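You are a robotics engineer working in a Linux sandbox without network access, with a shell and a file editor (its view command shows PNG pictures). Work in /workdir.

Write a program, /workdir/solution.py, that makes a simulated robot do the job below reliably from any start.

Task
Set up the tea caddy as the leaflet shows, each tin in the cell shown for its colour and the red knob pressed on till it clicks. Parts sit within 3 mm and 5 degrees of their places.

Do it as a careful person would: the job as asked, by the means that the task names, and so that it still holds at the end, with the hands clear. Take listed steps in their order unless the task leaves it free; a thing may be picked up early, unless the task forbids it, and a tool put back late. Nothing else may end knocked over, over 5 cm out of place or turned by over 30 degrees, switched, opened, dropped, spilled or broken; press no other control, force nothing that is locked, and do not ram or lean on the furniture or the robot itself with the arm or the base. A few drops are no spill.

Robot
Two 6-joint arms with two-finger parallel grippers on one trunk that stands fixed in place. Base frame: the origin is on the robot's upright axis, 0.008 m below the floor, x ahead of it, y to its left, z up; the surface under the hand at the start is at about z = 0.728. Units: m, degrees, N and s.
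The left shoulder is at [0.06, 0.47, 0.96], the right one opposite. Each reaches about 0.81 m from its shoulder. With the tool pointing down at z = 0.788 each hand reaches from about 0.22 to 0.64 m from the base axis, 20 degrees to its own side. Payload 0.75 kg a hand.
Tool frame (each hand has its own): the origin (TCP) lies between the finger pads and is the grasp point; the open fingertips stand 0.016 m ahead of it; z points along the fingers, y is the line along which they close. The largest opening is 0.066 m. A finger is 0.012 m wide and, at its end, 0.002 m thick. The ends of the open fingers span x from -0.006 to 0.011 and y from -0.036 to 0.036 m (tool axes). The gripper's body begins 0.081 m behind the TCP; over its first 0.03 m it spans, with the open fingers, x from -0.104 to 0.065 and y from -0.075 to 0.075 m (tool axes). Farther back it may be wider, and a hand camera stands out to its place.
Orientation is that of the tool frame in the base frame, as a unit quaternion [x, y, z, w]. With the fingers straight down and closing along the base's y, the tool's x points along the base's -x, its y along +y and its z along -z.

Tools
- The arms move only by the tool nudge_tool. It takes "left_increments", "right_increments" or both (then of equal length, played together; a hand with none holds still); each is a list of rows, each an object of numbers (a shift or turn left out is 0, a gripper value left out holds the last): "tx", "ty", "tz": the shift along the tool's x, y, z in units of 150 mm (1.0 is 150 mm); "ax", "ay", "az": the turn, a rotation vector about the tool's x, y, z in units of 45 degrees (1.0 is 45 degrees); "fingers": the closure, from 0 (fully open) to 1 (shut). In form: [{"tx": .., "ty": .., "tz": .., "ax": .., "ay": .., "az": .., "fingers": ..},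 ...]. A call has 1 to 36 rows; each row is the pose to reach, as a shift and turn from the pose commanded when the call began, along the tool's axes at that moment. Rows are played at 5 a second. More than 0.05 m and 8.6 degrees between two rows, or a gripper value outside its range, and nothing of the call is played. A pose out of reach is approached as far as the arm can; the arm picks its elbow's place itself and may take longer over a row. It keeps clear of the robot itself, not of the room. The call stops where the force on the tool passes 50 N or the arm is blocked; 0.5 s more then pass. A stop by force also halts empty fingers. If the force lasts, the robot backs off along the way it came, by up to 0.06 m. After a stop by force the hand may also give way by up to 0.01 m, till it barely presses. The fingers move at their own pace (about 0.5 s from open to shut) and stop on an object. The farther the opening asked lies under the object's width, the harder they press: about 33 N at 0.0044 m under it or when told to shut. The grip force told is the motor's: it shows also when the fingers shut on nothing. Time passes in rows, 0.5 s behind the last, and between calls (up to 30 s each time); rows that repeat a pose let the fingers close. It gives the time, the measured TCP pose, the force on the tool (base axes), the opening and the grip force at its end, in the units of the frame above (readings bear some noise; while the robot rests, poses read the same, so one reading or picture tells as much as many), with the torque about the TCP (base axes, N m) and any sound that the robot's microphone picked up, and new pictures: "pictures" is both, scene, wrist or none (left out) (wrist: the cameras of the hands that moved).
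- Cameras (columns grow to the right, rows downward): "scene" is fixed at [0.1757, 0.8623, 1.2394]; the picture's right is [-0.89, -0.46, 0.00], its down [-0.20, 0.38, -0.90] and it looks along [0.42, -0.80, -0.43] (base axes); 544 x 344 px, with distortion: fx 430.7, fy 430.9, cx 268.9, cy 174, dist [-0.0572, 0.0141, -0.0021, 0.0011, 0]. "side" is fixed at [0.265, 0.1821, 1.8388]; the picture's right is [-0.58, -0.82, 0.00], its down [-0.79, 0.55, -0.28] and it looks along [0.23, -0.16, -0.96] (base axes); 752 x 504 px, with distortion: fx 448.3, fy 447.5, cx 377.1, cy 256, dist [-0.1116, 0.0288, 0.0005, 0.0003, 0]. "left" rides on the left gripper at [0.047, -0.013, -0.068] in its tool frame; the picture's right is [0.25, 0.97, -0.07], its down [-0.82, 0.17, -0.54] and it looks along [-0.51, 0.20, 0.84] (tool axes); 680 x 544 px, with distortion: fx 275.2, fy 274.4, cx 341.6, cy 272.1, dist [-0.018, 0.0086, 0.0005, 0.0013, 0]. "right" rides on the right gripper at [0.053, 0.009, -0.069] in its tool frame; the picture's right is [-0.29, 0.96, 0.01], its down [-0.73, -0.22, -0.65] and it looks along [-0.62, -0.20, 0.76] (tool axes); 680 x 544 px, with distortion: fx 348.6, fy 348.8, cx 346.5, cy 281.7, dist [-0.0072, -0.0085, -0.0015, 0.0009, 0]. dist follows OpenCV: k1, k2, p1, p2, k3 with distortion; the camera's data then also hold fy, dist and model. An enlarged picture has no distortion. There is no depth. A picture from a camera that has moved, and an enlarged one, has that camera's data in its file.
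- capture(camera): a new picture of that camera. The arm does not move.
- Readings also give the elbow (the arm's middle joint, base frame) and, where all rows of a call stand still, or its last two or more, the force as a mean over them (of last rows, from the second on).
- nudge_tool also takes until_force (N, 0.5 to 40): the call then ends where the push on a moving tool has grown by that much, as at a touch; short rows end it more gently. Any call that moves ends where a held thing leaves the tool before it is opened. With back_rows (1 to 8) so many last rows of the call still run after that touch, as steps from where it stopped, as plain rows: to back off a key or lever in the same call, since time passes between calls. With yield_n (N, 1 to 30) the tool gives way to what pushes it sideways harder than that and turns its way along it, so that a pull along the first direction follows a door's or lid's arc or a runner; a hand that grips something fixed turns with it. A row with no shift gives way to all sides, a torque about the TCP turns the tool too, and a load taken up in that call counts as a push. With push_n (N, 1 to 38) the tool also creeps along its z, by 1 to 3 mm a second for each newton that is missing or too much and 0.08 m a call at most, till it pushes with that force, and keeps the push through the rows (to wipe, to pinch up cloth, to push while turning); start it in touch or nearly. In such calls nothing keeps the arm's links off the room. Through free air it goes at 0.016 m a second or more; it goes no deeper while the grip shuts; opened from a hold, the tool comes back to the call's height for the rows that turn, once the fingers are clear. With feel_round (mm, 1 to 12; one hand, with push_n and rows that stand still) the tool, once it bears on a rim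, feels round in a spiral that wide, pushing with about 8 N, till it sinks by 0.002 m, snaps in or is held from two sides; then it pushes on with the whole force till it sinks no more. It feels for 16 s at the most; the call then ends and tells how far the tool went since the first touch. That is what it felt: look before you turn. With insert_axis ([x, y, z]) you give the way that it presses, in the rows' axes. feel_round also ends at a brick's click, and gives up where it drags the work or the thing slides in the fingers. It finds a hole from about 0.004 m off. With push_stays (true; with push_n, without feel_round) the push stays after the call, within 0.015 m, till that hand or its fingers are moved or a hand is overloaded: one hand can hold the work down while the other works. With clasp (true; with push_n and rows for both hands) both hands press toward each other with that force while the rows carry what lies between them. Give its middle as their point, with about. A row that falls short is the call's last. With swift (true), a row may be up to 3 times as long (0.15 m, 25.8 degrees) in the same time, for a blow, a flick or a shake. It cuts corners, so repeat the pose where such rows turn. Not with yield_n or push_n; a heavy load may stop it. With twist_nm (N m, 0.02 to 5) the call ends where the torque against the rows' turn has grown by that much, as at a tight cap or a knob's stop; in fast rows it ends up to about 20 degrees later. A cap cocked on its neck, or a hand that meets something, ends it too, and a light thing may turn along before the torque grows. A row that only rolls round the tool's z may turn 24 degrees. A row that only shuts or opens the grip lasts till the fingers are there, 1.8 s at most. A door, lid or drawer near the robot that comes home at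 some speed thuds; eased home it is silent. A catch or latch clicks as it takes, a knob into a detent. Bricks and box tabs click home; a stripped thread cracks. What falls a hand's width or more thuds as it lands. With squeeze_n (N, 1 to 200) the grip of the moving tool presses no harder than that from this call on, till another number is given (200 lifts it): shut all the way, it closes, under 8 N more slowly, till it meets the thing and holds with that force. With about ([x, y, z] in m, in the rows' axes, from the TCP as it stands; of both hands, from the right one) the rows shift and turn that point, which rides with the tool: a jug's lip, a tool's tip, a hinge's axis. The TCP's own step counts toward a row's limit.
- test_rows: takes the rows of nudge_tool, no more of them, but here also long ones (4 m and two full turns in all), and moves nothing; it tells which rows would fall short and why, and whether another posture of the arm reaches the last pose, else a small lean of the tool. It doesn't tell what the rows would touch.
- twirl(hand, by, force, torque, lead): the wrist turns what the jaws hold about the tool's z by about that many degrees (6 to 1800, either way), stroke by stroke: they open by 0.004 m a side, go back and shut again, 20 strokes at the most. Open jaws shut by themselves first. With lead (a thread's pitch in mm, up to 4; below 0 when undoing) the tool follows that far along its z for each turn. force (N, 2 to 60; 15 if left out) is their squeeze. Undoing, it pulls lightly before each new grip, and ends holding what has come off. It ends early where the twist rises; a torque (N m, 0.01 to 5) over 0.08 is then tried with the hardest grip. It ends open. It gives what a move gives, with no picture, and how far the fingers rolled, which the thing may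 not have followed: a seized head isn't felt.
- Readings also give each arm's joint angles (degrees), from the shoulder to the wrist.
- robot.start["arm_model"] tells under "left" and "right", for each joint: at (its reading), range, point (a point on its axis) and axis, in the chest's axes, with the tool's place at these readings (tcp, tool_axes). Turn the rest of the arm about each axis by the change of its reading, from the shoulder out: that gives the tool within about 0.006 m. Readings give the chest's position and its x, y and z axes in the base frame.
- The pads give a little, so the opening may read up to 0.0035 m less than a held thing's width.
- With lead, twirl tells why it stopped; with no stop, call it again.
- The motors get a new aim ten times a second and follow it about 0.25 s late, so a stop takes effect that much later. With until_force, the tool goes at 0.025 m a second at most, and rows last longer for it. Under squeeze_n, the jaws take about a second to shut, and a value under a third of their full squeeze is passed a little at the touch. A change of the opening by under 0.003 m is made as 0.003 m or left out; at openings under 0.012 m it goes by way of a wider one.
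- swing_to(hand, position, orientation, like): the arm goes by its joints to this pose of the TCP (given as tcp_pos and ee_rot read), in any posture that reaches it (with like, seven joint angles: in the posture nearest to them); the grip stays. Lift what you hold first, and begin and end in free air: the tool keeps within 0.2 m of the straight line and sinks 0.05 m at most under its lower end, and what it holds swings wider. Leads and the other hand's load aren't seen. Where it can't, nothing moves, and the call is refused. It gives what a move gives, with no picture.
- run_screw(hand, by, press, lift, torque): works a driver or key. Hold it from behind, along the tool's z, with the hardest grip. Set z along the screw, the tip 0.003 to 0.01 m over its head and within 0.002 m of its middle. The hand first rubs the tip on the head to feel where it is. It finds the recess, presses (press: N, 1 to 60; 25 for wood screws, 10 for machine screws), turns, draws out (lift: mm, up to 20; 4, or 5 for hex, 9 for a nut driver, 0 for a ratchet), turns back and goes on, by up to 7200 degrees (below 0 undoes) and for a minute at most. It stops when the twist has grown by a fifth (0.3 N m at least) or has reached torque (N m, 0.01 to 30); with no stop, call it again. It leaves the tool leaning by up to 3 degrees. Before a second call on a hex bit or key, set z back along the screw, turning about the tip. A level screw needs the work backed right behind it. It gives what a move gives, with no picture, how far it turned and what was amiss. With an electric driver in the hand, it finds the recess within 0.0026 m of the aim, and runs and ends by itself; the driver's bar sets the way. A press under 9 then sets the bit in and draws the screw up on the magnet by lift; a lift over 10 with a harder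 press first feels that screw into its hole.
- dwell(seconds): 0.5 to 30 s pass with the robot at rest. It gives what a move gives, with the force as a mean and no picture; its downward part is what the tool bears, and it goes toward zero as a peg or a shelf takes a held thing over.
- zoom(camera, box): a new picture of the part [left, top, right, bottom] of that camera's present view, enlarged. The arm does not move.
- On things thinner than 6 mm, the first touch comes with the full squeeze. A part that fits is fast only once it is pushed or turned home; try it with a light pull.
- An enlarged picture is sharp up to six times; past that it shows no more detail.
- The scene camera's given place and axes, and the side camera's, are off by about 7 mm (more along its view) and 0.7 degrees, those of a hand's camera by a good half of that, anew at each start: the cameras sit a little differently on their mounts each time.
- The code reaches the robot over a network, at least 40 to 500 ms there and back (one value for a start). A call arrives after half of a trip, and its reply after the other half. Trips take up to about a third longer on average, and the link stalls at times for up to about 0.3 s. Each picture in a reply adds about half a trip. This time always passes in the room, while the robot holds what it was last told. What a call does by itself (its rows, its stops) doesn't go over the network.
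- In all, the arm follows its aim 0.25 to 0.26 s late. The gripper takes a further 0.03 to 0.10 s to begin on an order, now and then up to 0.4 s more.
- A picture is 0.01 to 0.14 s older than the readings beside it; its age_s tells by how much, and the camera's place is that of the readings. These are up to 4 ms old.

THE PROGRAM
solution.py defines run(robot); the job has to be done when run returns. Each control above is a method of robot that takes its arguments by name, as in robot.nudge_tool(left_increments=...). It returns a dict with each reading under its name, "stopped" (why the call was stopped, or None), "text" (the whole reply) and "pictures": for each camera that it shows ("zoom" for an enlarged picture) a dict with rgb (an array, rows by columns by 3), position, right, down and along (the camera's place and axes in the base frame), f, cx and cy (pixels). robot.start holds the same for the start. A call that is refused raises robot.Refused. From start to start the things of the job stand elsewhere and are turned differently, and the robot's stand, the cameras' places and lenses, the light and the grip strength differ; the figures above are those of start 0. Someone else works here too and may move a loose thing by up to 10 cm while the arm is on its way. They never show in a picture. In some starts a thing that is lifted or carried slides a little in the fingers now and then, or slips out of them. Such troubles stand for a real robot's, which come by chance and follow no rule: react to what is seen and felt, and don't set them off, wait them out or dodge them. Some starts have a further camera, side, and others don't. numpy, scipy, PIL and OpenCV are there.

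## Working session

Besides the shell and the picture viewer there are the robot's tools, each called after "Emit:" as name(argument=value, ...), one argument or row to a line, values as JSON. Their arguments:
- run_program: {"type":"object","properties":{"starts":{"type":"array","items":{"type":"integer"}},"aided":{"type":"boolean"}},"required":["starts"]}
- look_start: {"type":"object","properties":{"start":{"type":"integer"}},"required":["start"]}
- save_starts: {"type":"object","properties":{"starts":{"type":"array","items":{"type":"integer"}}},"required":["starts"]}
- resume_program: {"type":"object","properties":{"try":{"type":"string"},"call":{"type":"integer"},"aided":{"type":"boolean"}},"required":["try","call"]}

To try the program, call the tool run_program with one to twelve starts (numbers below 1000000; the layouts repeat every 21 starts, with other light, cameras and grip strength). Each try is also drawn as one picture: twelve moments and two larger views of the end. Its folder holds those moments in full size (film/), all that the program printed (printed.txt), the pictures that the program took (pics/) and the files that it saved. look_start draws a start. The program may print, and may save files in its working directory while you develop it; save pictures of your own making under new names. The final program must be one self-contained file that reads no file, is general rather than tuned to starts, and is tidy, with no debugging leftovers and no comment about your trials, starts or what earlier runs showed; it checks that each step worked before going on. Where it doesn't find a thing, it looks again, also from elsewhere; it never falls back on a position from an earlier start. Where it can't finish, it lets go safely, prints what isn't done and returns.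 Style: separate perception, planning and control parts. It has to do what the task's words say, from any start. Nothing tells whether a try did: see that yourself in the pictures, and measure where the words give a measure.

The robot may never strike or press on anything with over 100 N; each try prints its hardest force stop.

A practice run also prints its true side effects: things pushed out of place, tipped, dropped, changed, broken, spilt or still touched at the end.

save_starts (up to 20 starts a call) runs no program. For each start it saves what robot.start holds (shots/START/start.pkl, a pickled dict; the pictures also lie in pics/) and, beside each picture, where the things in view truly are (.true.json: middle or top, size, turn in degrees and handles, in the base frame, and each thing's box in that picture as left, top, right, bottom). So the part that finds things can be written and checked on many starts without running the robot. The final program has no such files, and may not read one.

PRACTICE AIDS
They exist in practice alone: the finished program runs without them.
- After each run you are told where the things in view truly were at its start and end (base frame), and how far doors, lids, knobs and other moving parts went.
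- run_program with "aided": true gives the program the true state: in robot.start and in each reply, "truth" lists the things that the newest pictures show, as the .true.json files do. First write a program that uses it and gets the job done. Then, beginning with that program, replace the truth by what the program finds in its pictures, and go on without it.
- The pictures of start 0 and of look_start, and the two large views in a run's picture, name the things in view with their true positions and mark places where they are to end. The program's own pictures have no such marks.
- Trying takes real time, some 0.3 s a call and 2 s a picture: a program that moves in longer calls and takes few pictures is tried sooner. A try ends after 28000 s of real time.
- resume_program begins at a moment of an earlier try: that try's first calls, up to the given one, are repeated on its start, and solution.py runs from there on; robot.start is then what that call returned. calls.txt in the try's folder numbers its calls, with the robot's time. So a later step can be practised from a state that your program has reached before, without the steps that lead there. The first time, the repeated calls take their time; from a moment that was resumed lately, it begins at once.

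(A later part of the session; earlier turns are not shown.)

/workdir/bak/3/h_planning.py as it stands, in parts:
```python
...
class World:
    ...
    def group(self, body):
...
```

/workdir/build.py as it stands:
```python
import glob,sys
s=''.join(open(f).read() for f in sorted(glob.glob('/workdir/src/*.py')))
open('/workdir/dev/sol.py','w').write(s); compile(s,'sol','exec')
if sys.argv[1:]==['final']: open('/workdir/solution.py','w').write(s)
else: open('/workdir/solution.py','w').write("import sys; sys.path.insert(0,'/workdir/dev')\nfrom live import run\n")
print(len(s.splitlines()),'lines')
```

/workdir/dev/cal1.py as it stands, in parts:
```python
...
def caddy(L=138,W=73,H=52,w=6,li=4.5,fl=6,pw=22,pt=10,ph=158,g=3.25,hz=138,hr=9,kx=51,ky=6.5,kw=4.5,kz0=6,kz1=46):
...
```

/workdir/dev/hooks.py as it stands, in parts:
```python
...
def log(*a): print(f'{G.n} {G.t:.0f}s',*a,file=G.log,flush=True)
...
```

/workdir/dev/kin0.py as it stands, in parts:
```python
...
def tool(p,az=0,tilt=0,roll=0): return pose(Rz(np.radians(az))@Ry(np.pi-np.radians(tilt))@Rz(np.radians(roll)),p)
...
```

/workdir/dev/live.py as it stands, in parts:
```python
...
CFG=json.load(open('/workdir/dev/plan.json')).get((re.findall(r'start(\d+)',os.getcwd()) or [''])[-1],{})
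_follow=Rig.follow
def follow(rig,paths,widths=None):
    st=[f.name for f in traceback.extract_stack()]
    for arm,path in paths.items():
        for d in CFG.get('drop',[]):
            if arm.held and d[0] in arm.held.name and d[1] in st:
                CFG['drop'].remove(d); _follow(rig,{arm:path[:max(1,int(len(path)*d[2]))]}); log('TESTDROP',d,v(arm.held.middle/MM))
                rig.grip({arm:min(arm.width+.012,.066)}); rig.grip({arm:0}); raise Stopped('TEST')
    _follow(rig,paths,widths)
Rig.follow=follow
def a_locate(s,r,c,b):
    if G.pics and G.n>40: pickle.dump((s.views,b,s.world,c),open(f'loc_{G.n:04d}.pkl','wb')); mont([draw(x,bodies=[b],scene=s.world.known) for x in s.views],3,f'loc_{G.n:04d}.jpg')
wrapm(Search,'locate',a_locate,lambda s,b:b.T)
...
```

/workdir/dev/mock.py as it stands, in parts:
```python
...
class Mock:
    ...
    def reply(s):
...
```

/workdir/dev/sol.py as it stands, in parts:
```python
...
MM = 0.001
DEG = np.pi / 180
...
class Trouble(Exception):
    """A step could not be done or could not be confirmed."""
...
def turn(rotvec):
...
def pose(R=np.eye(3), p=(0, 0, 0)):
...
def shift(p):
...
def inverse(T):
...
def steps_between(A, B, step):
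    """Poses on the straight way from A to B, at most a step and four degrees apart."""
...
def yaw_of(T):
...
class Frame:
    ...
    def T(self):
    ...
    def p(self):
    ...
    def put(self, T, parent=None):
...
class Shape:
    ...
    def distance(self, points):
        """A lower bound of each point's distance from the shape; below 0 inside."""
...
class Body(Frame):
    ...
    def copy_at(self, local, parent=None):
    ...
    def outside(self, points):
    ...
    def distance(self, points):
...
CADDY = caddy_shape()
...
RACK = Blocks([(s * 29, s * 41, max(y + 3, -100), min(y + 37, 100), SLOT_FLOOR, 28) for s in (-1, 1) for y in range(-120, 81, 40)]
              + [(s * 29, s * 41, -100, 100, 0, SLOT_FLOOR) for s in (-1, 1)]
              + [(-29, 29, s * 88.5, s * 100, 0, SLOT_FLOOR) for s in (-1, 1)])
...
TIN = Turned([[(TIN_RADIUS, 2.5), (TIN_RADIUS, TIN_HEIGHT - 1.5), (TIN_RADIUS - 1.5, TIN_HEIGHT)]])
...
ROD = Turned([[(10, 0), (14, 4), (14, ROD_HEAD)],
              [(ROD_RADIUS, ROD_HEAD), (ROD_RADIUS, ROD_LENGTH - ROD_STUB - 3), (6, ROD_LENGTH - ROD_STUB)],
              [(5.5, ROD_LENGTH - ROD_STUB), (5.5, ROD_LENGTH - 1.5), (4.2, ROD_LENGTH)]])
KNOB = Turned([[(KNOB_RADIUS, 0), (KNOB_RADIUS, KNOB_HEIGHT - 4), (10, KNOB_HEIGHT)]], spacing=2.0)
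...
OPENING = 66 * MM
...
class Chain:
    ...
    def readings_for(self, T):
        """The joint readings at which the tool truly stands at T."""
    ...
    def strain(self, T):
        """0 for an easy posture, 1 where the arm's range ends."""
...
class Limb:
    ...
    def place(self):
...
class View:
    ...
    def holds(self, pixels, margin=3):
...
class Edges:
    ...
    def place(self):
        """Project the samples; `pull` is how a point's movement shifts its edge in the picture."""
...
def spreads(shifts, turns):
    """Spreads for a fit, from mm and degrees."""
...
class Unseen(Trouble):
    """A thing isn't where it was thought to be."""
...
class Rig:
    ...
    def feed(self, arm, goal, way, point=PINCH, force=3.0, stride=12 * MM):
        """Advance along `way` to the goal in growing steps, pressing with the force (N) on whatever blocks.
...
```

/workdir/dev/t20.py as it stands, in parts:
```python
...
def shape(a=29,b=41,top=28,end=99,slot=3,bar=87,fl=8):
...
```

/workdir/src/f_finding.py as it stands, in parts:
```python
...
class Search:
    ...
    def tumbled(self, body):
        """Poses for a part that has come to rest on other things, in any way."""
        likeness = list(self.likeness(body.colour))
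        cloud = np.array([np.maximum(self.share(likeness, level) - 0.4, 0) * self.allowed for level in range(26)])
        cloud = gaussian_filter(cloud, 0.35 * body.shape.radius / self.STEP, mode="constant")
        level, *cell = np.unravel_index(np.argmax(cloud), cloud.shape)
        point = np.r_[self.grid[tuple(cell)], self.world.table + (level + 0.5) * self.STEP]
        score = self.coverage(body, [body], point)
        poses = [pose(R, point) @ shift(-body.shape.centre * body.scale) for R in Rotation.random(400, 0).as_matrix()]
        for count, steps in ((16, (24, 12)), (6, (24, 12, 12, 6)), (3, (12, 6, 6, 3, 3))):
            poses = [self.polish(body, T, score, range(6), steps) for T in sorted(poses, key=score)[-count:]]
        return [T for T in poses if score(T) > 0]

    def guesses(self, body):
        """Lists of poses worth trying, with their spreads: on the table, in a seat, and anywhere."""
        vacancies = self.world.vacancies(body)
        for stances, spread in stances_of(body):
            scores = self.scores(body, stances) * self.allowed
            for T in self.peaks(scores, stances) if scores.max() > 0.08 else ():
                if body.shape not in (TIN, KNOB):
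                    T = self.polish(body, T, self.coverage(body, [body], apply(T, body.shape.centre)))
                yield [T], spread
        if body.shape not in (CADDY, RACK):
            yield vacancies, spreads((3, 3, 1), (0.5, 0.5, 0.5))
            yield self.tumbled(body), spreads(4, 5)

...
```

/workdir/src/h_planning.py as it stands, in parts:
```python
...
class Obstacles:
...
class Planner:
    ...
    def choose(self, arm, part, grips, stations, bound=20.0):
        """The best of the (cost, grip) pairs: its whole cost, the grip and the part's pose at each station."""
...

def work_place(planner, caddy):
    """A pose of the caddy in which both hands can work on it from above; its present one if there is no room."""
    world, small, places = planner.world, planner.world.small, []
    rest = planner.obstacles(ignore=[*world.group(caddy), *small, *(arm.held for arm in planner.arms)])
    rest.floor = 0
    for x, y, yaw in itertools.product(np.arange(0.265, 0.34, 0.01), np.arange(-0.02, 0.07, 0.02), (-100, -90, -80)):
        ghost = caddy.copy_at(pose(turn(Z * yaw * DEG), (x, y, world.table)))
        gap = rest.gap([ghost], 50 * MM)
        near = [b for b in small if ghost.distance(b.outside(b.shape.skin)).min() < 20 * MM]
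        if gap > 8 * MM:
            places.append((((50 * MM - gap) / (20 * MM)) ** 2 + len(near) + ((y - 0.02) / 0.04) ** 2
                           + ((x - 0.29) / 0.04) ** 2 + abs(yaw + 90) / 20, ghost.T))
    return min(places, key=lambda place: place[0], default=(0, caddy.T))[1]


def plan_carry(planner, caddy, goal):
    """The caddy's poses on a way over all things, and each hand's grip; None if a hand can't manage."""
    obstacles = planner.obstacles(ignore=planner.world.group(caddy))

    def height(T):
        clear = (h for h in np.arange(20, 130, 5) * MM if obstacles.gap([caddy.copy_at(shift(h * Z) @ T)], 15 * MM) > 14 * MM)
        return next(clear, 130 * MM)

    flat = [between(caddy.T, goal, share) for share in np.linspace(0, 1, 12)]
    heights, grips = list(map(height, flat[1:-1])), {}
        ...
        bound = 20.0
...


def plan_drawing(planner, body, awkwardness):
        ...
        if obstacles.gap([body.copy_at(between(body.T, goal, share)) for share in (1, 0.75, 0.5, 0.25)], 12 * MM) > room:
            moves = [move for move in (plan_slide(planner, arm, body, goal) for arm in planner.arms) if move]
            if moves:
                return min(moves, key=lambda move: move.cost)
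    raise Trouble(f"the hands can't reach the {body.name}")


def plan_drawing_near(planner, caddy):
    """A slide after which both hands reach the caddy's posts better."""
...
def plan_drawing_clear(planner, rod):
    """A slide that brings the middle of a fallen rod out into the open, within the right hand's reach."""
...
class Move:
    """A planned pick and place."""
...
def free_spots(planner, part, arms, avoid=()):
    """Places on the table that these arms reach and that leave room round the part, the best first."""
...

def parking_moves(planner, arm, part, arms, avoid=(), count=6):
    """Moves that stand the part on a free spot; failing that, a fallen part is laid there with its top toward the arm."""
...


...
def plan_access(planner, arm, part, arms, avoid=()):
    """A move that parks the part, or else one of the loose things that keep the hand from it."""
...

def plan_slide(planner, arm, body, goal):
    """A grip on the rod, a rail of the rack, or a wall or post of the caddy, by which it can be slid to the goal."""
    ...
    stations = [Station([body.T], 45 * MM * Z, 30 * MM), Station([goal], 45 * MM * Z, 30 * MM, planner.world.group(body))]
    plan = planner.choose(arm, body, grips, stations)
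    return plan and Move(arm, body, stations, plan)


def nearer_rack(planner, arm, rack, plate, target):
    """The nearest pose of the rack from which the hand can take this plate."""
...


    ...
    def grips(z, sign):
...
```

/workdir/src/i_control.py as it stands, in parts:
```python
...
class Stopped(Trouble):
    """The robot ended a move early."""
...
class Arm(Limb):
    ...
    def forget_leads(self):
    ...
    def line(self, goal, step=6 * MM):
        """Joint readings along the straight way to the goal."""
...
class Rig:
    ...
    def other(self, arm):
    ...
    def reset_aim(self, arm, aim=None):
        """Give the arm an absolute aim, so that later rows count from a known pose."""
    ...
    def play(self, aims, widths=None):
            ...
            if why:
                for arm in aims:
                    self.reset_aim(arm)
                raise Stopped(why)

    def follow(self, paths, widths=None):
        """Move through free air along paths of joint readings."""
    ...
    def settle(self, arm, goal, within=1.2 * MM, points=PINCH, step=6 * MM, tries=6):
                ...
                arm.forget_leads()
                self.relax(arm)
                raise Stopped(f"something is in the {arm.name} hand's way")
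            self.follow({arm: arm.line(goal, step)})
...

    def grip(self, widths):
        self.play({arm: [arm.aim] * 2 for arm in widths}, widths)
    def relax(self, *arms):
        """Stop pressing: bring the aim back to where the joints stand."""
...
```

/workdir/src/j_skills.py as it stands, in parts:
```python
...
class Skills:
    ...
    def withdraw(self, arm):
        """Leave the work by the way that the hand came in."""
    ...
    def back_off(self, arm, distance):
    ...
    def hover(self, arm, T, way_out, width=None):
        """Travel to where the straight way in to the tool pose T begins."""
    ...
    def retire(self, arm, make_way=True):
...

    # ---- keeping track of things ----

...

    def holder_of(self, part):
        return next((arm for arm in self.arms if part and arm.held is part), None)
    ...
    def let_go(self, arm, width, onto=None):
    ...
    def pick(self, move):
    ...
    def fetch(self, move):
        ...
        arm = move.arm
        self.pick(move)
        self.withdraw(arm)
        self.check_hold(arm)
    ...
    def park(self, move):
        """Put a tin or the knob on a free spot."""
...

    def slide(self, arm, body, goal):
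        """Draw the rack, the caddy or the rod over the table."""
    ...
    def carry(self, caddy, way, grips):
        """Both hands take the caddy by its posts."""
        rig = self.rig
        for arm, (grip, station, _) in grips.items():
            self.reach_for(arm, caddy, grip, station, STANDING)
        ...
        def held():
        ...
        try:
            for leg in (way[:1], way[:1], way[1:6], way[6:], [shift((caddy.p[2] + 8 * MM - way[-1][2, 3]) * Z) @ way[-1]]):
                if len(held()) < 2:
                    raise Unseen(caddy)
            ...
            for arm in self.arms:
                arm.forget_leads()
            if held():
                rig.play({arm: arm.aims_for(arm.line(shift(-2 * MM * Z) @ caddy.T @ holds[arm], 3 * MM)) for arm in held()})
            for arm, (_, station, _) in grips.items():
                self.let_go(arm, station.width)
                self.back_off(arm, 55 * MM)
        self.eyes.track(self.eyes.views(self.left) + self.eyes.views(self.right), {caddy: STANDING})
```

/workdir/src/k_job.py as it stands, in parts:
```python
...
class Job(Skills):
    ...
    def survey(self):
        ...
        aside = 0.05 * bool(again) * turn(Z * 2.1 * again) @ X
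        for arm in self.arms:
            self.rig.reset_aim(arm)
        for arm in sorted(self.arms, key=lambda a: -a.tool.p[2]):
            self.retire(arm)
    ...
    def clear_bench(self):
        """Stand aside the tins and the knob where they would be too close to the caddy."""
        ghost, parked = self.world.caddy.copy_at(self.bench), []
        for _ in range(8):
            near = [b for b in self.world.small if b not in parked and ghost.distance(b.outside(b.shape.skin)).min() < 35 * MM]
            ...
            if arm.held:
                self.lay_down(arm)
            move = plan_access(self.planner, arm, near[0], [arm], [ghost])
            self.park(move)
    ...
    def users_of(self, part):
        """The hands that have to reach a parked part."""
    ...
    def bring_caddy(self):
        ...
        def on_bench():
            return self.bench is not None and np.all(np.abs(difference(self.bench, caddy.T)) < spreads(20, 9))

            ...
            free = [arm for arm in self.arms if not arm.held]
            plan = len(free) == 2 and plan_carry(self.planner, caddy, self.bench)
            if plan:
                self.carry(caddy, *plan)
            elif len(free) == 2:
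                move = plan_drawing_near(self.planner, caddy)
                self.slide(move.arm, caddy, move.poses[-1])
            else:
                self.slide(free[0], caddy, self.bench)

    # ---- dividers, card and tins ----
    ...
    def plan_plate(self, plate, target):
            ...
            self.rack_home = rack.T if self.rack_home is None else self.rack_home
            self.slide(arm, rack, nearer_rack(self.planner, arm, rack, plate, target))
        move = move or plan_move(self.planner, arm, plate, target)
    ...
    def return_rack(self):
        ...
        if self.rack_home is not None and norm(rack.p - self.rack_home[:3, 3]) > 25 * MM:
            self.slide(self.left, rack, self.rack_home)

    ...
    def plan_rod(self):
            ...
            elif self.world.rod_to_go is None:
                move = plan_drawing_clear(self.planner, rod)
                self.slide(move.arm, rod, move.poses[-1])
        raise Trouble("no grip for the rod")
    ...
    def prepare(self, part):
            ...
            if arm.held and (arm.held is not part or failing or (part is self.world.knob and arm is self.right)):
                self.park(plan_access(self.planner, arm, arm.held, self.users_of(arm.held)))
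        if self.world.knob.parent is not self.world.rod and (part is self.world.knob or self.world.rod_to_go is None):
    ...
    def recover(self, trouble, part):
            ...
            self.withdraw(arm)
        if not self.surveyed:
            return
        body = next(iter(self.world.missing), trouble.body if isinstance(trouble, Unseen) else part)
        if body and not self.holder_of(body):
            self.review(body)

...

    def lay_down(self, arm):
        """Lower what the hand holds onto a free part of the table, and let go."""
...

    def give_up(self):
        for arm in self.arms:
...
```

```bash
cd /workdir
PYTHONPATH=. python3 - <<'E'
from dev.ed import *
sub('src/i_control.py','''                for arm in aims:
                    self.reset_aim(arm)
''','''                for arm in self.arms:
                    self.reset_aim(arm)
''')
sub('src/i_control.py','''                self.relax(arm)
                raise Stopped(f"something''','''                self.reset_aim(arm)
                raise Stopped(f"something''')
sub('src/i_control.py','''    def grip(self, widths):''','''    def set_down(self, heights):
        """Lower each hand to its height, or until its load comes to rest on something."""
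        goals = {arm: pose(arm.tool.T[:3, :3], (*arm.tool.p[:2], height)) for arm, height in heights.items()}
        fall = max((arm.tool.p[2] - height for arm, height in heights.items()), default=0)
        for rise in np.arange(-2 * MM, fall - 4 * MM, 9 * MM)[::-1]:
            goals = {arm: goal for arm, goal in goals.items() if self.reply[arm.name + "_force"][2] < 7}
            if goals:
                self.follow({arm: arm.line(shift(rise * Z) @ goal, 4 * MM) for arm, goal in goals.items()})

    def grip(self, widths):''')
cut('src/j_skills.py','''        try:
            for leg in (way[:1]''','''            for arm, (_, station, _) in grips.items():
                self.let_go''','''        try:
            for leg in (way[:1], way[:1], way[1:6], way[6:]):
                if len(held()) < 2:
                    raise Unseen(caddy)
                poses = [T for A, B in zip([caddy.T, *leg], leg) for T in steps_between(A, B, 14 * MM)]
                rig.follow({arm: [arm.chain.readings_for(T @ hold @ inverse(arm.trim)) for T in poses]
                            for arm, hold in holds.items()})
                caddy.put(leg[-1])
        finally:
            with contextlib.suppress(Trouble):
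                rig.set_down({arm: table + holds[arm][2, 3] for arm in held()})
            spot = np.mean([(arm.tool.T @ inverse(hold))[:2, 3] for arm, hold in holds.items()], axis=0)
            caddy.put(pose(turn(Z * yaw_of(caddy.T)), (*spot, table)))
''')
sub('src/j_skills.py','''                self.let_go(arm, station.width)
                self.back_off(arm, 55 * MM)''','''                arm.forget_leads()
                rig.relax(arm)
                self.let_go(arm, station.width)
            for arm in self.arms:
                self.back_off(arm, 55 * MM)''')
sub('src/j_skills.py','''        rig = self.rig
        for arm, (grip, station, _)''','''        rig, table = self.rig, self.world.table
        for arm, (grip, station, _)''')
sub('src/h_planning.py','def plan_carry(planner, caddy, goal):','def plan_carry(planner, caddy, goal, room):')
sub('src/h_planning.py','@ T)], 15 * MM) > 14 * MM)','@ T)], room + MM) > room)')
sub('src/k_job.py','''            plan = len(free) == 2 and plan_carry(self.planner, caddy, self.bench)
''','''            plans = (plan_carry(self.planner, caddy, self.bench, room * MM) for room in (36, 25, 14) if len(free) == 2)
            plan = next(filter(None, plans), None)
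''')
sub('src/k_job.py','''            else:
                self.slide(free[0], caddy, self.bench)''','''            else:
                self.stand_back(self.rig.other(free[0]))
                self.slide(free[0], caddy, self.bench)''')
sub('src/k_job.py','< spreads(20, 9))','< spreads((20, 20, 6), (3, 3, 9)))')
sub('src/j_skills.py','''    # ---- keeping track of things ----''','''    def stand_back(self, arm):
        """Take the hand out of the way if that can be done; one that holds the rod in a post has to stay."""
        if arm.held is not self.world.rod or self.world.rod_to_go is None:
            with contextlib.suppress(Trouble):
                self.retire(arm)

    # ---- keeping track of things ----''')
sub('src/j_skills.py','''            if len(free) == 2:
                self.retire(self.rig.other(arm))
''','''            self.stand_back(self.rig.other(arm))
''')
sub('src/k_job.py','''        if not self.surveyed:
            return
''','''        if not self.surveyed:
            return
        for arm in self.arms if self.planner.variety else ():
            self.stand_back(arm)
''')
sub('src/f_finding.py','''        """Poses for a part that has come to rest on other things, in any way."""''','''        """Poses for a thing that has come to rest on others: the caddy tilted, or a part in any way."""''')
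sub('src/f_finding.py','''        poses = [pose(R, point) @ shift(-body.shape.centre * body.scale) for R in Rotation.random(400, 0).as_matrix()]
''','''        turns = Rotation.random(400, 0)
        if body.shape is CADDY:
            turns = Rotation.from_rotvec(0.2 * turns.as_rotvec()) * Rotation.from_rotvec(-Z * np.pi / 2)
        poses = [pose(R, point) @ shift(-body.shape.centre * body.scale) for R in turns.as_matrix()]
''')
sub('src/f_finding.py','''        if body.shape not in (CADDY, RACK):
            yield vacancies''','''        if body.shape is not RACK:
            yield vacancies''')
sub('dev/live.py','''    _follow(rig,paths,widths)
''','''    for d in CFG.get('drop',[]):
        if d[0]=='caddy' and st[-2]=='carry':
            d[3]-=1
            if d[3]<0:
                CFG['drop'].remove(d); _follow(rig,{a:p[:max(1,int(len(p)*d[2]))] for a,p in paths.items()}); arm=getattr(rig,d[1]); log('TESTDROP',d)
                rig.grip({arm:.03}); rig.grip({arm:0}); raise Stopped('TEST')
    _follow(rig,paths,widths)
''')
E
grep -n "def stand_back" -A6 src/j_skills.py; python3 build.py && bash dev/mockall.sh | cut -c1-220
```

```text
85:    def stand_back(self, arm):
86-        """Take the hand out of the way if that can be done; one that holds the rod in a post has to stay."""
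87-        if arm.held is not self.world.rod or self.world.rod_to_go is None:
88-            with contextlib.suppress(Trouble):
89-                self.retire(arm)
90-
91-    # ---- keeping track of things ----
2850 lines
## 0 l 47 lean 21 r 21 lean 0 DONE 369 sim 831s calls 369 cpu 19s
## 1 l 38 lean 14 r 17 lean 0 DONE 409 sim 919s calls 409 cpu 20s
## 2 l 46 lean 21 r 22 lean 0 DONE 388 sim 861s calls 388 cpu 20s
## 3 l 24 lean 14 r 19 lean 0 DONE 393 sim 842s calls 393 cpu 23s
## 4 l 25 lean 0 r 23 lean 0 DONE 396 sim 851s calls 396 cpu 19s
## 5 l 52 lean 28 r 26 lean 0 DONE 400 sim 854s calls 400 cpu 20s
## 6 l 42 lean 21 r 25 lean 0 DONE 412 sim 889s calls 412 cpu 23s
## 7 l 26 lean 21 r 25 lean 10 DONE 397 sim 869s calls 397 cpu 23s
## 8 l 45 lean 28 r 22 lean 0 DONE 407 sim 863s calls 407 cpu 19s
## 9 l 18 lean 7 r 26 lean 0 DONE 387 sim 838s calls 387 cpu 19s
## 10 l 34 lean 21 r 25 lean 0 DONE 386 sim 813s calls 386 cpu 20s
## 11 l 34 lean 14 r 30 lean 0 DONE 400 sim 855s calls 400 cpu 18s
## 12 l 45 lean 21 r 18 lean 0 DONE 388 sim 827s calls 388 cpu 19s
## 13 l 41 lean 28 r 23 lean 0 DONE 402 sim 862s calls 402 cpu 20s
## 14 l 22 lean 7 r 26 lean 0 DONE 388 sim 824s calls 388 cpu 21s
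## 15 l 41 lean 21 r 23 lean 0 DONE 385 sim 839s calls 385 cpu 21s
## 16 l 34 lean 21 r 20 lean 0 DONE 393 sim 833s calls 393 cpu 21s
## 17 8  caddy unseen. take<pick<slide<bring_caddy<prep| GAVE UP sim 22s calls 11 cpu 3s
## 18 l 35 lean 21 r 24 lean 0 DONE 397 sim 852s calls 397 cpu 21s
## 19 l 24 lean 7 r 26 lean 0 DONE 387 sim 819s calls 387 cpu 22s
```

```bash
cd /workdir && cat > dev/plan.json <<'E'
{"126": {"drop": [["caddy","right",0.8,2]], "steps": [1]},
 "130": {"drop": [["caddy","left",0.3,3]], "steps": [1]},
 "133": {"drop": [["caddy","right",0.55,3]], "steps": [1]},
 "128": {"drop": [["long","travel",0.5]], "steps": [4]},
 "137": {"drop": [["short","travel",0.85]], "steps": [1]},
 "139": {"drop": [["rod","travel",0.5],["knob","travel",0.6]], "steps": [16,17]}}
E
```

```text
(no output)
```

Emit:
run_program(
  starts=[126,130,133,128,137,139],
  aided=true,
)

```text
start 126: the program ran to its end; ended at 375 s after 163 calls; force stops 0; side effects: none; picture: runs/034_start126/film.png
truly, at the start (base frame, m): tea caddy middle [0.593, -0.031, 0.812], turned -86.0 degrees; short divider middle [0.392, 0.352, 0.76], turned -93.0 degrees; short divider middle [0.435, 0.35, 0.76], turned -93.0 degrees; short divider middle [0.477, 0.348, 0.76], turned -93.0 degrees; long divider middle [0.52, 0.346, 0.76], turned -93.0 degrees; tea menu card middle [0.562, 0.344, 0.798], turned -93.0 degrees; assam tea tin middle [0.436, -0.408, 0.774], turned -80.0 degrees; green tea tin middle [0.694, -0.243, 0.774], turned -101.0 degrees; chamomile tea tin middle [0.569, -0.23, 0.774], turned -109.0 degrees; mint tea tin middle [0.544, -0.38, 0.774], turned -92.0 degrees; rooibos tea tin middle [0.514, -0.31, 0.774], turned -72.0 degrees;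 berry tea tin middle [0.353, -0.251, 0.774], turned -64.0 degrees; jasmine tea tin middle [0.63, -0.431, 0.774], turned -91.0 degrees; chai tea tin middle [0.68, -0.339, 0.774], turned -92.0 degrees; caddy handle middle [0.407, 0.02, 0.754], turned 167.0 degrees; handle knob middle [0.484, -0.215, 0.739], turned -127.0 degrees
truly, at the end (base frame, m): tea caddy middle [0.457, -0.01, 0.831], turned -90.0 degrees; short divider middle [0.392, 0.352, 0.76], turned -93.0 degrees; short divider middle [0.435, 0.35, 0.76], turned -93.0 degrees; short divider middle [0.477, 0.348, 0.76], turned -93.0 degrees; long divider middle [0.52, 0.346, 0.76], turned -93.0 degrees; tea menu card middle [0.562, 0.344, 0.798], turned -93.0 degrees; assam tea tin middle [0.436, -0.408, 0.774], turned -80.0 degrees; green tea tin middle [0.694, -0.243, 0.774], turned -101.0 degrees; chamomile tea tin middle [0.569, -0.23, 0.774], turned -109.0 degrees; mint tea tin middle [0.544, -0.38, 0.774], turned -92.0 degrees; rooibos tea tin middle [0.514, -0.31, 0.774], turned -72.0 degrees; berry tea tin middle [0.353, -0.251, 0.774], turned -64.0 degrees; jasmine tea tin middle [0.63, -0.431, 0.774], turned -91.0 degrees; chai tea tin middle [0.68, -0.339, 0.774], turned -92.0 degrees; caddy handle middle [0.365, 0.003, 0.758], turned -12.0 degrees; handle knob middle [0.484, -0.215, 0.739], turned -127.0 degrees
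72 TEST. carry<bring_caddy<prepare| 89  caddy unseen. review<recover| 96 no grip for the short divider. nearer_rack<plan_plate<slot_in| 103 no grip for the short divider. nearer_rack<plan_plate<slot_in| 112 no grip for the short divider. nearer_rack<plan_plate<slot_in| 121 no grip for the short divider. nearer_rack<plan_plate<slot_in| 130 no grip for the short divider. nearer_rack<plan_plate<slot_in| 139 no grip for the short divider. nearer_rack<plan_plate<slot_in| 148 no grip for the short divider. nearer_rack<plan_plate<slot_in| 157 no grip for the short divider. nearer_rack<plan_plate<slot_in| GAVE UP JUDGE n=1 worst caddy 0.0

start 130: the program ran to its end; ended at 424 s after 240 calls; force stops 0; side effects: the hand isn't clear of tea chest; picture: runs/034_start130/film.png
truly, at the start (base frame, m): tea caddy middle [0.621, 0.12, 0.812], turned -84.0 degrees; short divider middle [0.428, 0.393, 0.761], turned -72.0 degrees; short divider middle [0.467, 0.406, 0.761], turned -72.0 degrees; short divider middle [0.507, 0.419, 0.761], turned -72.0 degrees; long divider middle [0.547, 0.432, 0.761], turned -72.0 degrees; tea menu card middle [0.587, 0.445, 0.799], turned -72.0 degrees; assam tea tin middle [0.576, -0.214, 0.774], turned -131.0 degrees; green tea tin middle [0.718, -0.124, 0.774], turned -73.0 degrees; chamomile tea tin middle [0.652, -0.342, 0.774], turned -43.0 degrees; mint tea tin middle [0.612, -0.104, 0.774], turned -100.0 degrees; rooibos tea tin middle [0.672, -0.252, 0.774], turned -87.0 degrees; berry tea tin middle [0.494, -0.327, 0.774], turned -74.0 degrees; jasmine tea tin middle [0.423, -0.168, 0.774], turned -101.0 degrees; chai tea tin middle [0.751, -0.238, 0.774], turned -110.0 degrees; caddy handle middle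 [0.478, 0.102, 0.755], turned -1.0 degrees; handle knob middle [0.366, 0.022, 0.741], turned -112.0 degrees
truly, at the end (base frame, m): tea caddy middle [0.3, 0.017, 0.812], turned -91.0 degrees; short divider middle [0.293, -0.051, 0.761], turned -1.0 degrees; short divider middle [0.467, 0.406, 0.761], turned -72.0 degrees; short divider middle [0.507, 0.419, 0.761], turned -72.0 degrees; long divider middle [0.547, 0.432, 0.761], turned -72.0 degrees; tea menu card middle [0.587, 0.445, 0.799], turned -72.0 degrees; assam tea tin middle [0.576, -0.214, 0.774], turned -131.0 degrees; green tea tin middle [0.718, -0.124, 0.774], turned -73.0 degrees; chamomile tea tin middle [0.652, -0.342, 0.774], turned -43.0 degrees; mint tea tin middle [0.612, -0.104, 0.774], turned -100.0 degrees; rooibos tea tin middle [0.672, -0.252, 0.774], turned -87.0 degrees; berry tea tin middle [0.494, -0.327, 0.774], turned -74.0 degrees; jasmine tea tin middle [0.441, -0.2, 0.774], turned -116.0 degrees; chai tea tin middle [0.751, -0.238, 0.774], turned -110.0 degrees; caddy handle middle [0.503, 0.101, 0.755], turned -179.0 degrees; handle knob middle [0.363, 0.255, 0.741], turned -82.0 degrees
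132 TEST. carry<bring_caddy<prepare| 144  caddy unseen. track<size_up<reach_for<carry<br| DONE 236 JUDGE n=3 worst rod 135.1

start 133: the program ran to its end; ended at 307 s after 181 calls; force stops 0; side effects: none; picture: runs/034_start133/film.png
truly, at the start (base frame, m): tea caddy middle [0.582, 0.062, 0.786], turned -76.0 degrees; short divider middle [0.405, 0.376, 0.741], turned -101.0 degrees; short divider middle [0.441, 0.369, 0.741], turned -101.0 degrees; short divider middle [0.477, 0.358, 0.741], turned -102.0 degrees; long divider middle [0.514, 0.354, 0.741], turned -101.0 degrees; tea menu card middle [0.55, 0.347, 0.774], turned -101.0 degrees; assam tea tin middle [0.546, -0.196, 0.752], turned -123.0 degrees; green tea tin middle [0.58, -0.391, 0.752], turned -59.0 degrees; chamomile tea tin middle [0.682, -0.277, 0.752], turned -85.0 degrees; mint tea tin middle [0.638, -0.408, 0.752], turned -60.0 degrees; rooibos tea tin middle [0.585, -0.303, 0.752], turned -97.0 degrees; berry tea tin middle [0.365, -0.263, 0.752], turned -41.0 degrees; jasmine tea tin middle [0.633, -0.198, 0.752], turned -125.0 degrees; chai tea tin middle [0.493, -0.287, 0.752], turned -93.0 degrees; caddy handle middle [0.405, 0.023, 0.735], turned 176.0 degrees; handle knob middle [0.428, -0.155, 0.723], turned -73.0 degrees
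truly, at the end (base frame, m): tea caddy middle [0.276, 0.017, 0.786], turned -90.0 degrees; short divider middle [0.271, -0.044, 0.741], turned 0.0 degrees; short divider middle [0.442, 0.368, 0.741], turned -101.0 degrees; short divider middle [0.478, 0.358, 0.741], turned -102.0 degrees; long divider middle [0.515, 0.354, 0.741], turned -101.0 degrees; tea menu card middle [0.551, 0.347, 0.774], turned -101.0 degrees; assam tea tin middle [0.546, -0.196, 0.752], turned -123.0 degrees; green tea tin middle [0.58, -0.391, 0.752], turned -59.0 degrees; chamomile tea tin middle [0.682, -0.277, 0.752], turned -85.0 degrees; mint tea tin middle [0.638, -0.408, 0.752], turned -60.0 degrees; rooibos tea tin middle [0.585, -0.303, 0.752], turned -97.0 degrees; berry tea tin middle [0.365, -0.263, 0.752], turned -41.0 degrees; jasmine tea tin middle [0.633, -0.198, 0.752], turned -125.0 degrees; chai tea tin middle [0.493, -0.287, 0.752], turned -93.0 degrees; caddy handle middle [0.431, 0.013, 0.735], turned -3.0 degrees; handle knob middle [0.428, -0.155, 0.723], turned -73.0 degrees
77 TEST. carry<bring_caddy<prepare| 96  caddy unseen. track<size_up<reach_for<carry<br| DONE 177 JUDGE n=3 worst rod 113.1

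start 128: the program ran to its end; ended at 205 s after 128 calls; force stops 0; side effects: none; picture: runs/034_start128/film.png
truly, at the start (base frame, m): tea caddy middle [0.6, 0.033, 0.803], turned -107.0 degrees; short divider middle [0.471, 0.421, 0.753], turned -105.0 degrees; short divider middle [0.511, 0.411, 0.753], turned -105.0 degrees; short divider middle [0.55, 0.4, 0.753], turned -105.0 degrees; long divider middle [0.589, 0.389, 0.753], turned -105.0 degrees; tea menu card middle [0.628, 0.378, 0.789], turned -105.0 degrees; assam tea tin middle [0.53, -0.171, 0.766], turned -107.0 degrees; green tea tin middle [0.571, -0.383, 0.766], turned -109.0 degrees; chamomile tea tin middle [0.439, -0.347, 0.766], turned -49.0 degrees; mint tea tin middle [0.726, -0.233, 0.766], turned -131.0 degrees; rooibos tea tin middle [0.747, -0.349, 0.766], turned -117.0 degrees; berry tea tin middle [0.631, -0.163, 0.766], turned -63.0 degrees; jasmine tea tin middle [0.437, -0.26, 0.766], turned -119.0 degrees; chai tea tin middle [0.557, -0.261, 0.766], turned -82.0 degrees; caddy handle middle [0.446, 0.045, 0.747], turned 176.0 degrees; handle knob middle [0.414, -0.19, 0.733], turned -103.0 degrees
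truly, at the end (base frame, m): tea caddy middle [0.298, 0.019, 0.803], turned -91.0 degrees; short divider middle [0.47, 0.422, 0.753], turned -106.0 degrees; short divider middle [0.51, 0.411, 0.753], turned -106.0 degrees; short divider middle [0.549, 0.4, 0.753], turned -106.0 degrees; long divider middle [0.292, 0.018, 0.753], turned -91.0 degrees; tea menu card middle [0.627, 0.378, 0.789], turned -106.0 degrees; assam tea tin middle [0.53, -0.171, 0.766], turned -107.0 degrees; green tea tin middle [0.571, -0.383, 0.766], turned -109.0 degrees; chamomile tea tin middle [0.439, -0.347, 0.766], turned -49.0 degrees; mint tea tin middle [0.726, -0.233, 0.766], turned -131.0 degrees; rooibos tea tin middle [0.747, -0.349, 0.766], turned -117.0 degrees; berry tea tin middle [0.631, -0.163, 0.766], turned -63.0 degrees; jasmine tea tin middle [0.437, -0.26, 0.766], turned -119.0 degrees; chai tea tin middle [0.557, -0.261, 0.766], turned -82.0 degrees; caddy handle middle [0.446, 0.045, 0.747], turned 176.0 degrees; handle knob middle [0.414, -0.19, 0.733], turned -103.0 degrees
80 TEST. travel<hover<fetch<slot_in| DONE 124 JUDGE n=2 worst caddy 0.2

start 137: the program ran to its end; ended at 318 s after 165 calls; force stops 0; side effects: none; picture: runs/034_start137/film.png
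truly, at the start (base frame, m): tea caddy middle [0.617, 0.07, 0.802], turned -84.0 degrees; short divider middle [0.451, 0.394, 0.751], turned -63.0 degrees; short divider middle [0.489, 0.413, 0.751], turned -63.0 degrees; short divider middle [0.526, 0.432, 0.751], turned -63.0 degrees; long divider middle [0.564, 0.452, 0.751], turned -63.0 degrees; tea menu card middle [0.601, 0.471, 0.788], turned -63.0 degrees; assam tea tin middle [0.447, -0.298, 0.764], turned -131.0 degrees; green tea tin middle [0.653, -0.339, 0.764], turned -111.0 degrees; chamomile tea tin middle [0.753, -0.227, 0.764], turned -58.0 degrees; mint tea tin middle [0.379, -0.19, 0.764], turned -98.0 degrees; rooibos tea tin middle [0.584, -0.221, 0.764], turned -52.0 degrees; berry tea tin middle [0.693, -0.133, 0.764], turned -88.0 degrees; jasmine tea tin middle [0.662, -0.246, 0.764], turned -100.0 degrees; chai tea tin middle [0.544, -0.128, 0.764], turned -79.0 degrees; caddy handle middle [0.43, 0.053, 0.744], turned -159.0 degrees; handle knob middle [0.464, -0.196, 0.73], turned -116.0 degrees
truly, at the end (base frame, m): tea caddy middle [0.281, 0.013, 0.802], turned -91.0 degrees; short divider middle [0.274, -0.056, 0.751], turned 179.0 degrees; short divider middle [0.489, 0.413, 0.751], turned -63.0 degrees; short divider middle [0.526, 0.433, 0.751], turned -63.0 degrees; long divider middle [0.564, 0.452, 0.751], turned -63.0 degrees; tea menu card middle [0.601, 0.471, 0.788], turned -63.0 degrees; assam tea tin middle [0.447, -0.298, 0.764], turned -131.0 degrees; green tea tin middle [0.653, -0.339, 0.764], turned -111.0 degrees; chamomile tea tin middle [0.753, -0.227, 0.764], turned -58.0 degrees; mint tea tin middle [0.334, -0.226, 0.764], turned -98.0 degrees; rooibos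 tea tin middle [0.584, -0.221, 0.764], turned -52.0 degrees; berry tea tin middle [0.693, -0.133, 0.764], turned -88.0 degrees; jasmine tea tin middle [0.662, -0.246, 0.764], turned -100.0 degrees; chai tea tin middle [0.544, -0.128, 0.764], turned -79.0 degrees; caddy handle middle [0.43, 0.053, 0.744], turned -159.0 degrees; handle knob middle [0.464, -0.196, 0.73], turned -116.0 degrees
102 TEST. travel<hover<fetch<slot_in| DONE 161 JUDGE n=2 worst caddy 0.3

start 139: the program ran to its end; ended at 577 s after 315 calls; force stops 0; side effects: the hand isn't clear of tea tin2; picture: runs/034_start139/film.png
truly, at the start (base frame, m): tea caddy middle [0.585, -0.05, 0.79], turned -116.0 degrees; short divider middle [0.475, 0.318, 0.741], turned -104.0 degrees; short divider middle [0.514, 0.308, 0.741], turned -104.0 degrees; short divider middle [0.553, 0.299, 0.741], turned -104.0 degrees; long divider middle [0.592, 0.289, 0.741], turned -104.0 degrees; tea menu card middle [0.631, 0.279, 0.776], turned -104.0 degrees; assam tea tin middle [0.52, -0.409, 0.753], turned -142.0 degrees; green tea tin middle [0.703, -0.281, 0.753], turned -81.0 degrees; chamomile tea tin middle [0.344, -0.242, 0.753], turned -92.0 degrees; mint tea tin middle [0.636, -0.251, 0.753], turned -83.0 degrees; rooibos tea tin middle [0.537, -0.326, 0.753], turned -81.0 degrees; berry tea tin middle [0.396, -0.426, 0.753], turned -92.0 degrees; jasmine tea tin middle [0.596, -0.451, 0.753], turned -107.0 degrees; chai tea tin middle [0.698, -0.354, 0.753], turned -107.0 degrees; caddy handle middle [0.452, 0.005, 0.735], turned 165.0 degrees; handle knob middle [0.543, -0.263, 0.721], turned -74.0 degrees
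truly, at the end (base frame, m): tea caddy middle [0.296, 0.022, 0.79], turned -90.0 degrees; short divider middle [0.475, 0.318, 0.741], turned -104.0 degrees; short divider middle [0.514, 0.308, 0.741], turned -104.0 degrees; short divider middle [0.553, 0.299, 0.741], turned -104.0 degrees; long divider middle [0.592, 0.289, 0.741], turned -104.0 degrees; tea menu card middle [0.631, 0.279, 0.776], turned -104.0 degrees; assam tea tin middle [0.52, -0.409, 0.753], turned -142.0 degrees; green tea tin middle [0.703, -0.281, 0.753], turned -81.0 degrees; chamomile tea tin middle [0.344, -0.242, 0.753], turned -92.0 degrees; mint tea tin middle [0.636, -0.251, 0.753], turned -83.0 degrees; rooibos tea tin middle [0.537, -0.326, 0.753], turned -81.0 degrees; berry tea tin middle [0.396, -0.426, 0.753], turned -92.0 degrees; jasmine tea tin middle [0.596, -0.451, 0.753], turned -107.0 degrees; chai tea tin middle [0.698, -0.354, 0.753], turned -107.0 degrees; caddy handle middle [0.289, 0.018, 0.846], turned 180.0 degrees; handle knob middle [0.29, 0.182, 0.846], turned 0.0 degrees
88 TEST. travel<hover<fetch<thread_rod| 218 TEST. travel<hover<fetch<park<plan_sma| 228  knob unseen. track<size_up<reach_for<pick<fet| DONE 311 JUDGE n=3 worst rod 0.8
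```

```bash
cd /workdir && ls runs/034_start126/loc_* runs/034_start126/gone_*jpg; grep -E "found|gone" runs/034_start126/log.txt | tail -12 | cut -c1-100; python3 mont.py v/a.png 1 1100 $(ls runs/034_start126/loc_*.jpg | tail -1)
```

```text
runs/034_start126/gone_0079.jpg
runs/034_start126/gone_0082.jpg
runs/034_start126/gone_0089.jpg
runs/034_start126/loc_0079.jpg
runs/034_start126/loc_0079.pkl
runs/034_start126/loc_0082.jpg
runs/034_start126/loc_0082.pkl
runs/034_start126/loc_0089.jpg
runs/034_start126/loc_0089.pkl
runs/034_start126/loc_0096.jpg
runs/034_start126/loc_0096.pkl
runs/034_start126/loc_0103.jpg
runs/034_start126/loc_0103.pkl
runs/034_start126/loc_0112.jpg
runs/034_start126/loc_0112.pkl
runs/034_start126/loc_0121.jpg
runs/034_start126/loc_0121.pkl
runs/034_start126/loc_0130.jpg
runs/034_start126/loc_0130.pkl
runs/034_start126/loc_0139.jpg
runs/034_start126/loc_0139.pkl
runs/034_start126/loc_0148.jpg
runs/034_start126/loc_0148.pkl
runs/034_start126/loc_0157.jpg
runs/034_start126/loc_0157.pkl
112 234s   gone [] of 1
112 234s   found short divider [391.1 351.7 738.1] [-0.0 0.1 -92.5]
121 260s   gone [] of 1
121 260s   found short divider [391.6 352.2 738.0] [0.1 0.0 -92.4]
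130 282s   gone [] of 1
130 282s   found short divider [389.9 352.0 738.5] [-0.3 0.3 -92.7]
139 306s   gone [] of 1
139 306s   found short divider [389.8 351.8 738.8] [-0.2 0.3 -92.7]
148 332s   gone [] of 1
148 332s   found short divider [390.9 352.4 738.3] [-0.1 0.3 -92.4]
157 359s   gone [] of 1
157 359s   found short divider [390.4 351.3 738.0] [-0.2 0.4 -92.4]
```

View /workdir/v/a.png

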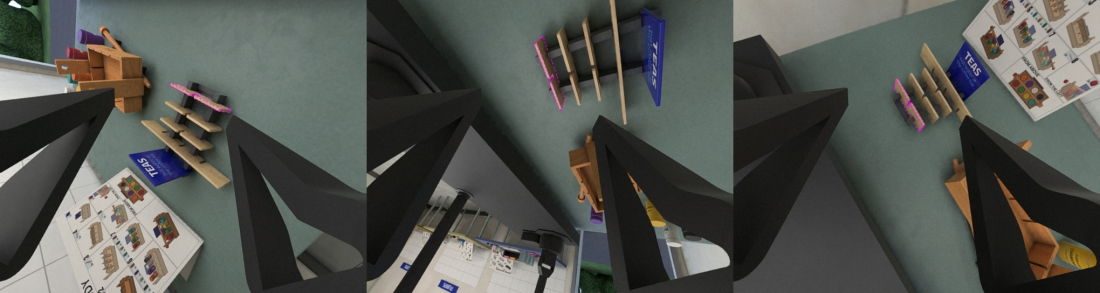

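```bash
cd /workdir && for d in runs/02[6-9]_* runs/03[0-3]_*; do [ -f $d/log.txt ] && awk -v d=$d '/ TAKE /{p=$0} / CARRY /{p="x x x x caddy"} /held thing left/{n=split(p,a," "); s=s" "a[n]} END{sub("runs/","",d); sub("_start",":",d); printf "%s(%d)%s; ", d, $1, s}' $d/log.txt; done
```

```text
026:1(206); 026:11(925); 026:13(206); 026:17(479); 026:4(206); 026:7(763); 027:1(298); 027:13(864) tin tin tin tin; 027:17(657); 027:4(0) tin tin; 028:0(672); 028:10(658); 028:2(607) tin tin tin tin tin tin; 028:3(417); 028:5(157) divider divider; 028:6(721); 028:8(772) tin tin; 028:9(754); 029:1(425); 029:10(300); 029:12(215); 029:14(269); 029:15(918) tin; 029:3(300); 029:5(892) tin rod; 029:8(822) tin tin; 030:1(757); 030:10(833) divider rod; 030:12(690); 030:14(705); 030:16(478); 030:18(735) rod; 030:19(749); 030:3(748); 031:10(825); 031:11(490) divider; 031:13(695); 031:16(96); 031:18(423) card; 031:2(729) tin; 031:4(300); 031:7(736) tin knob; 032:10(194); 032:11(669); 032:16(1181); 032:18(202); 032:2(714) divider; 032:4(758); 032:7(117); 033:105(833); 033:106(812); 033:108(112); 033:110(836); 033:111(851) tin tin; 033:113(892) caddy; 033:114(710); 033:117(838); 033:119(776); 033:120(159) caddy; 033:122(751); 033:124(827); 
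```

```bash
cd /workdir && PYTHONPATH=. python3 - <<'E'
from dev.ed import *
cut('src/h_planning.py','def work_place(','def plan_carry(','''def work_place(planner, caddy):
    """A pose of the caddy in which both hands can work on it from above, and for which little has to be cleared."""
    world, small, places = planner.world, planner.world.small, []
    rest = planner.obstacles(ignore=[*world.group(caddy), *small, world.rod, *(arm.held for arm in planner.arms)])
    rest.floor, rod = 0, Obstacles([world.rod] * (world.rod.parent is None), 0)
    for x, y, yaw in itertools.product(np.arange(0.265, 0.34, 0.01), np.arange(-0.02, 0.07, 0.02), (-100, -90, -80)):
        ghost = caddy.copy_at(pose(turn(Z * yaw * DEG), (x, y, world.table)))
        gap = rest.gap([ghost], 50 * MM)
        near = [b for b in small if ghost.distance(b.outside(b.shape.skin)).min() < 20 * MM]
        if gap > 8 * MM:
            gap = rod.gap([ghost], gap)
            places.append((((50 * MM - gap) / (20 * MM)) ** 2 + 20 * (gap < 8 * MM) + len(near) + ((y - 0.02) / 0.04) ** 2
                           + ((x - 0.29) / 0.04) ** 2 + abs(yaw + 90) / 20, ghost.T))
    return min(places, key=lambda place: place[0], default=(0, caddy.T))[1]


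''')
sub('src/k_job.py','''        """Stand aside the tins and the knob where they would be too close to the caddy."""
        ghost, parked = self.world.caddy.copy_at(self.bench), []
''','''        """Stand aside the tins and the knob where they would be too close to the caddy, and lay the rod aside."""
        ghost, rod, parked = self.world.caddy.copy_at(self.bench), self.world.rod, []
        if rod.parent is None and ghost.distance(rod.outside(ROD.skin)).min() < 6 * MM:
            self.pick(plan_slide(self.planner, self.arms, rod, shift(45 * MM * Z) @ rod.T))
            self.lay_down(self.holder_of(rod), [ghost])
''')
sub('src/k_job.py','''                self.lay_down(arm)
            move = plan_access''','''                self.lay_down(arm, [ghost])
            move = plan_access''')
cut('src/k_job.py','    def lay_down(self, arm):','    def give_up(','''    def lay_down(self, arm, avoid=()):
        """Lower what the hand holds onto a free part of the table, and let go; a rod in a post is left there."""
        width = min(arm.width + 20 * MM, OPENING)
        self.withdraw(arm)
        goal = None if self.threading(arm) else plan_laying(self.planner, arm, avoid)
        if goal is not None:
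            self.hover(arm, goal, 45 * MM * Z)
            self.rig.feed(arm, goal, -Z, force=2.0)
        self.let_go(arm, width)

''')
sub('src/j_skills.py','''        if arm.held is not self.world.rod or self.world.rod_to_go is None:
''','''        if not self.threading(arm):
''')
sub('src/j_skills.py','''    def holder_of(self, part):''','''    def threading(self, arm):
        return arm.held is self.world.rod and self.world.rod_to_go is not None

    def holder_of(self, part):''')
sub('src/h_planning.py','''def parking_moves(''','''def plan_laying(planner, arm, avoid=()):
    """The tool's pose in which its load, as it is held now, touches the table and nothing else."""
    part, obstacles = arm.held, planner.obstacles(arm, crowd=avoid)
    low, obstacles.floor = part.outside(part.shape.vertices)[:, 2].min(), planner.world.table - 6 * MM
    for spot in free_spots(planner, part, [arm], avoid):
        way = shift(spot[:3, 3] - (*part.middle[:2], low))
        goal = way @ arm.tool.T
        if arm.chain.strain(goal) < 1 and obstacles.gap([part.copy_at(way @ part.T), *planner.ghost(arm, goal).outer], 6 * MM) > 5 * MM:
            return goal
    return None


def parking_moves(''')
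sub('src/h_planning.py','''def plan_slide(planner, arm, body, goal):''','''def plan_slide(planner, arms, body, goal):''')
cut('src/h_planning.py','''    plan = planner.choose(arm, body, grips, stations)
    return plan and Move(arm, body, stations, plan)''','''def nearer_rack''','''    moves = [Move(arm, body, stations, plan) for arm in arms for plan in [planner.choose(arm, body, grips, stations)] if plan]
    if not moves:
        raise Trouble(f"no grip on the {body.name}")
    return min(moves, key=lambda move: move.cost)


''')
cut('src/h_planning.py','''            moves = [move for move in (plan_slide''','''    raise Trouble(f"the hands can't reach''','''            with contextlib.suppress(Trouble):
                return plan_slide(planner, planner.arms, body, goal)
''')
cut('src/j_skills.py','''    def slide(self, arm, body, goal):''','''        self.pick(move)
        try:''','''    def slide(self, move):
        """Draw the rack, the caddy or the rod over the table."""
        arm, body, goal = move.arm, move.part, move.poses[-1]
        start, middle = body.T, body.middle
''')
sub('src/k_job.py','''                move = plan_drawing_near(self.planner, caddy)
                self.slide(move.arm, caddy, move.poses[-1])''','''                self.slide(plan_drawing_near(self.planner, caddy))''')
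sub('src/k_job.py','self.slide(free[0], caddy, self.bench)','self.slide(plan_slide(self.planner, free, caddy, self.bench))')
sub('src/k_job.py','self.slide(arm, rack, nearer_rack(self.planner, arm, rack, plate, target))','self.slide(plan_slide(self.planner, [arm], rack, nearer_rack(self.planner, arm, rack, plate, target)))')
sub('src/k_job.py','self.slide(self.left, rack, self.rack_home)','self.slide(plan_slide(self.planner, [self.left], rack, self.rack_home))')
sub('src/k_job.py','''                move = plan_drawing_clear(self.planner, rod)
                self.slide(move.arm, rod, move.poses[-1])''','''                self.slide(plan_drawing_clear(self.planner, rod))''')
sub('src/k_job.py','''                self.park(plan_access(self.planner, arm, arm.held, self.users_of(arm.held)))''','''                if arm.held.shape in (TIN, KNOB):
                    self.park(plan_access(self.planner, arm, arm.held, self.users_of(arm.held)))
                else:
                    self.lay_down(arm)''')
E
grep -n "slide(" src/*.py; python3 build.py; cd dev; python3 mock.py 1 8 9; echo '{"126": {"drop": [["caddy","right",0.8,2]], "steps": [1,16,19]}}' > plan.json
```

```text
src/h_planning.py:262:                return plan_slide(planner, planner.arms, body, goal)
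src/h_planning.py:446:def plan_slide(planner, arms, body, goal):
src/j_skills.py:243:    def slide(self, move):
src/k_job.py:51:            self.pick(plan_slide(self.planner, self.arms, rod, shift(45 * MM * Z) @ rod.T))
src/k_job.py:87:                self.slide(plan_drawing_near(self.planner, caddy))
src/k_job.py:90:                self.slide(plan_slide(self.planner, free, caddy, self.bench))
src/k_job.py:143:            self.slide(plan_slide(self.planner, [arm], rack, nearer_rack(self.planner, arm, rack, plate, target)))
src/k_job.py:180:            self.slide(plan_slide(self.planner, [self.left], rack, self.rack_home))
src/k_job.py:295:                self.slide(plan_drawing_clear(self.planner, rod))
2866 lines
## 1 l 38 lean 14 r 17 lean 0 DONE 409 sim 919s calls 409 cpu 19s
## 8 l 45 lean 28 r 22 lean 0 DONE 407 sim 863s calls 407 cpu 18s
## 9 l 18 lean 7 r 26 lean 0 DONE 387 sim 838s calls 387 cpu 18s
```

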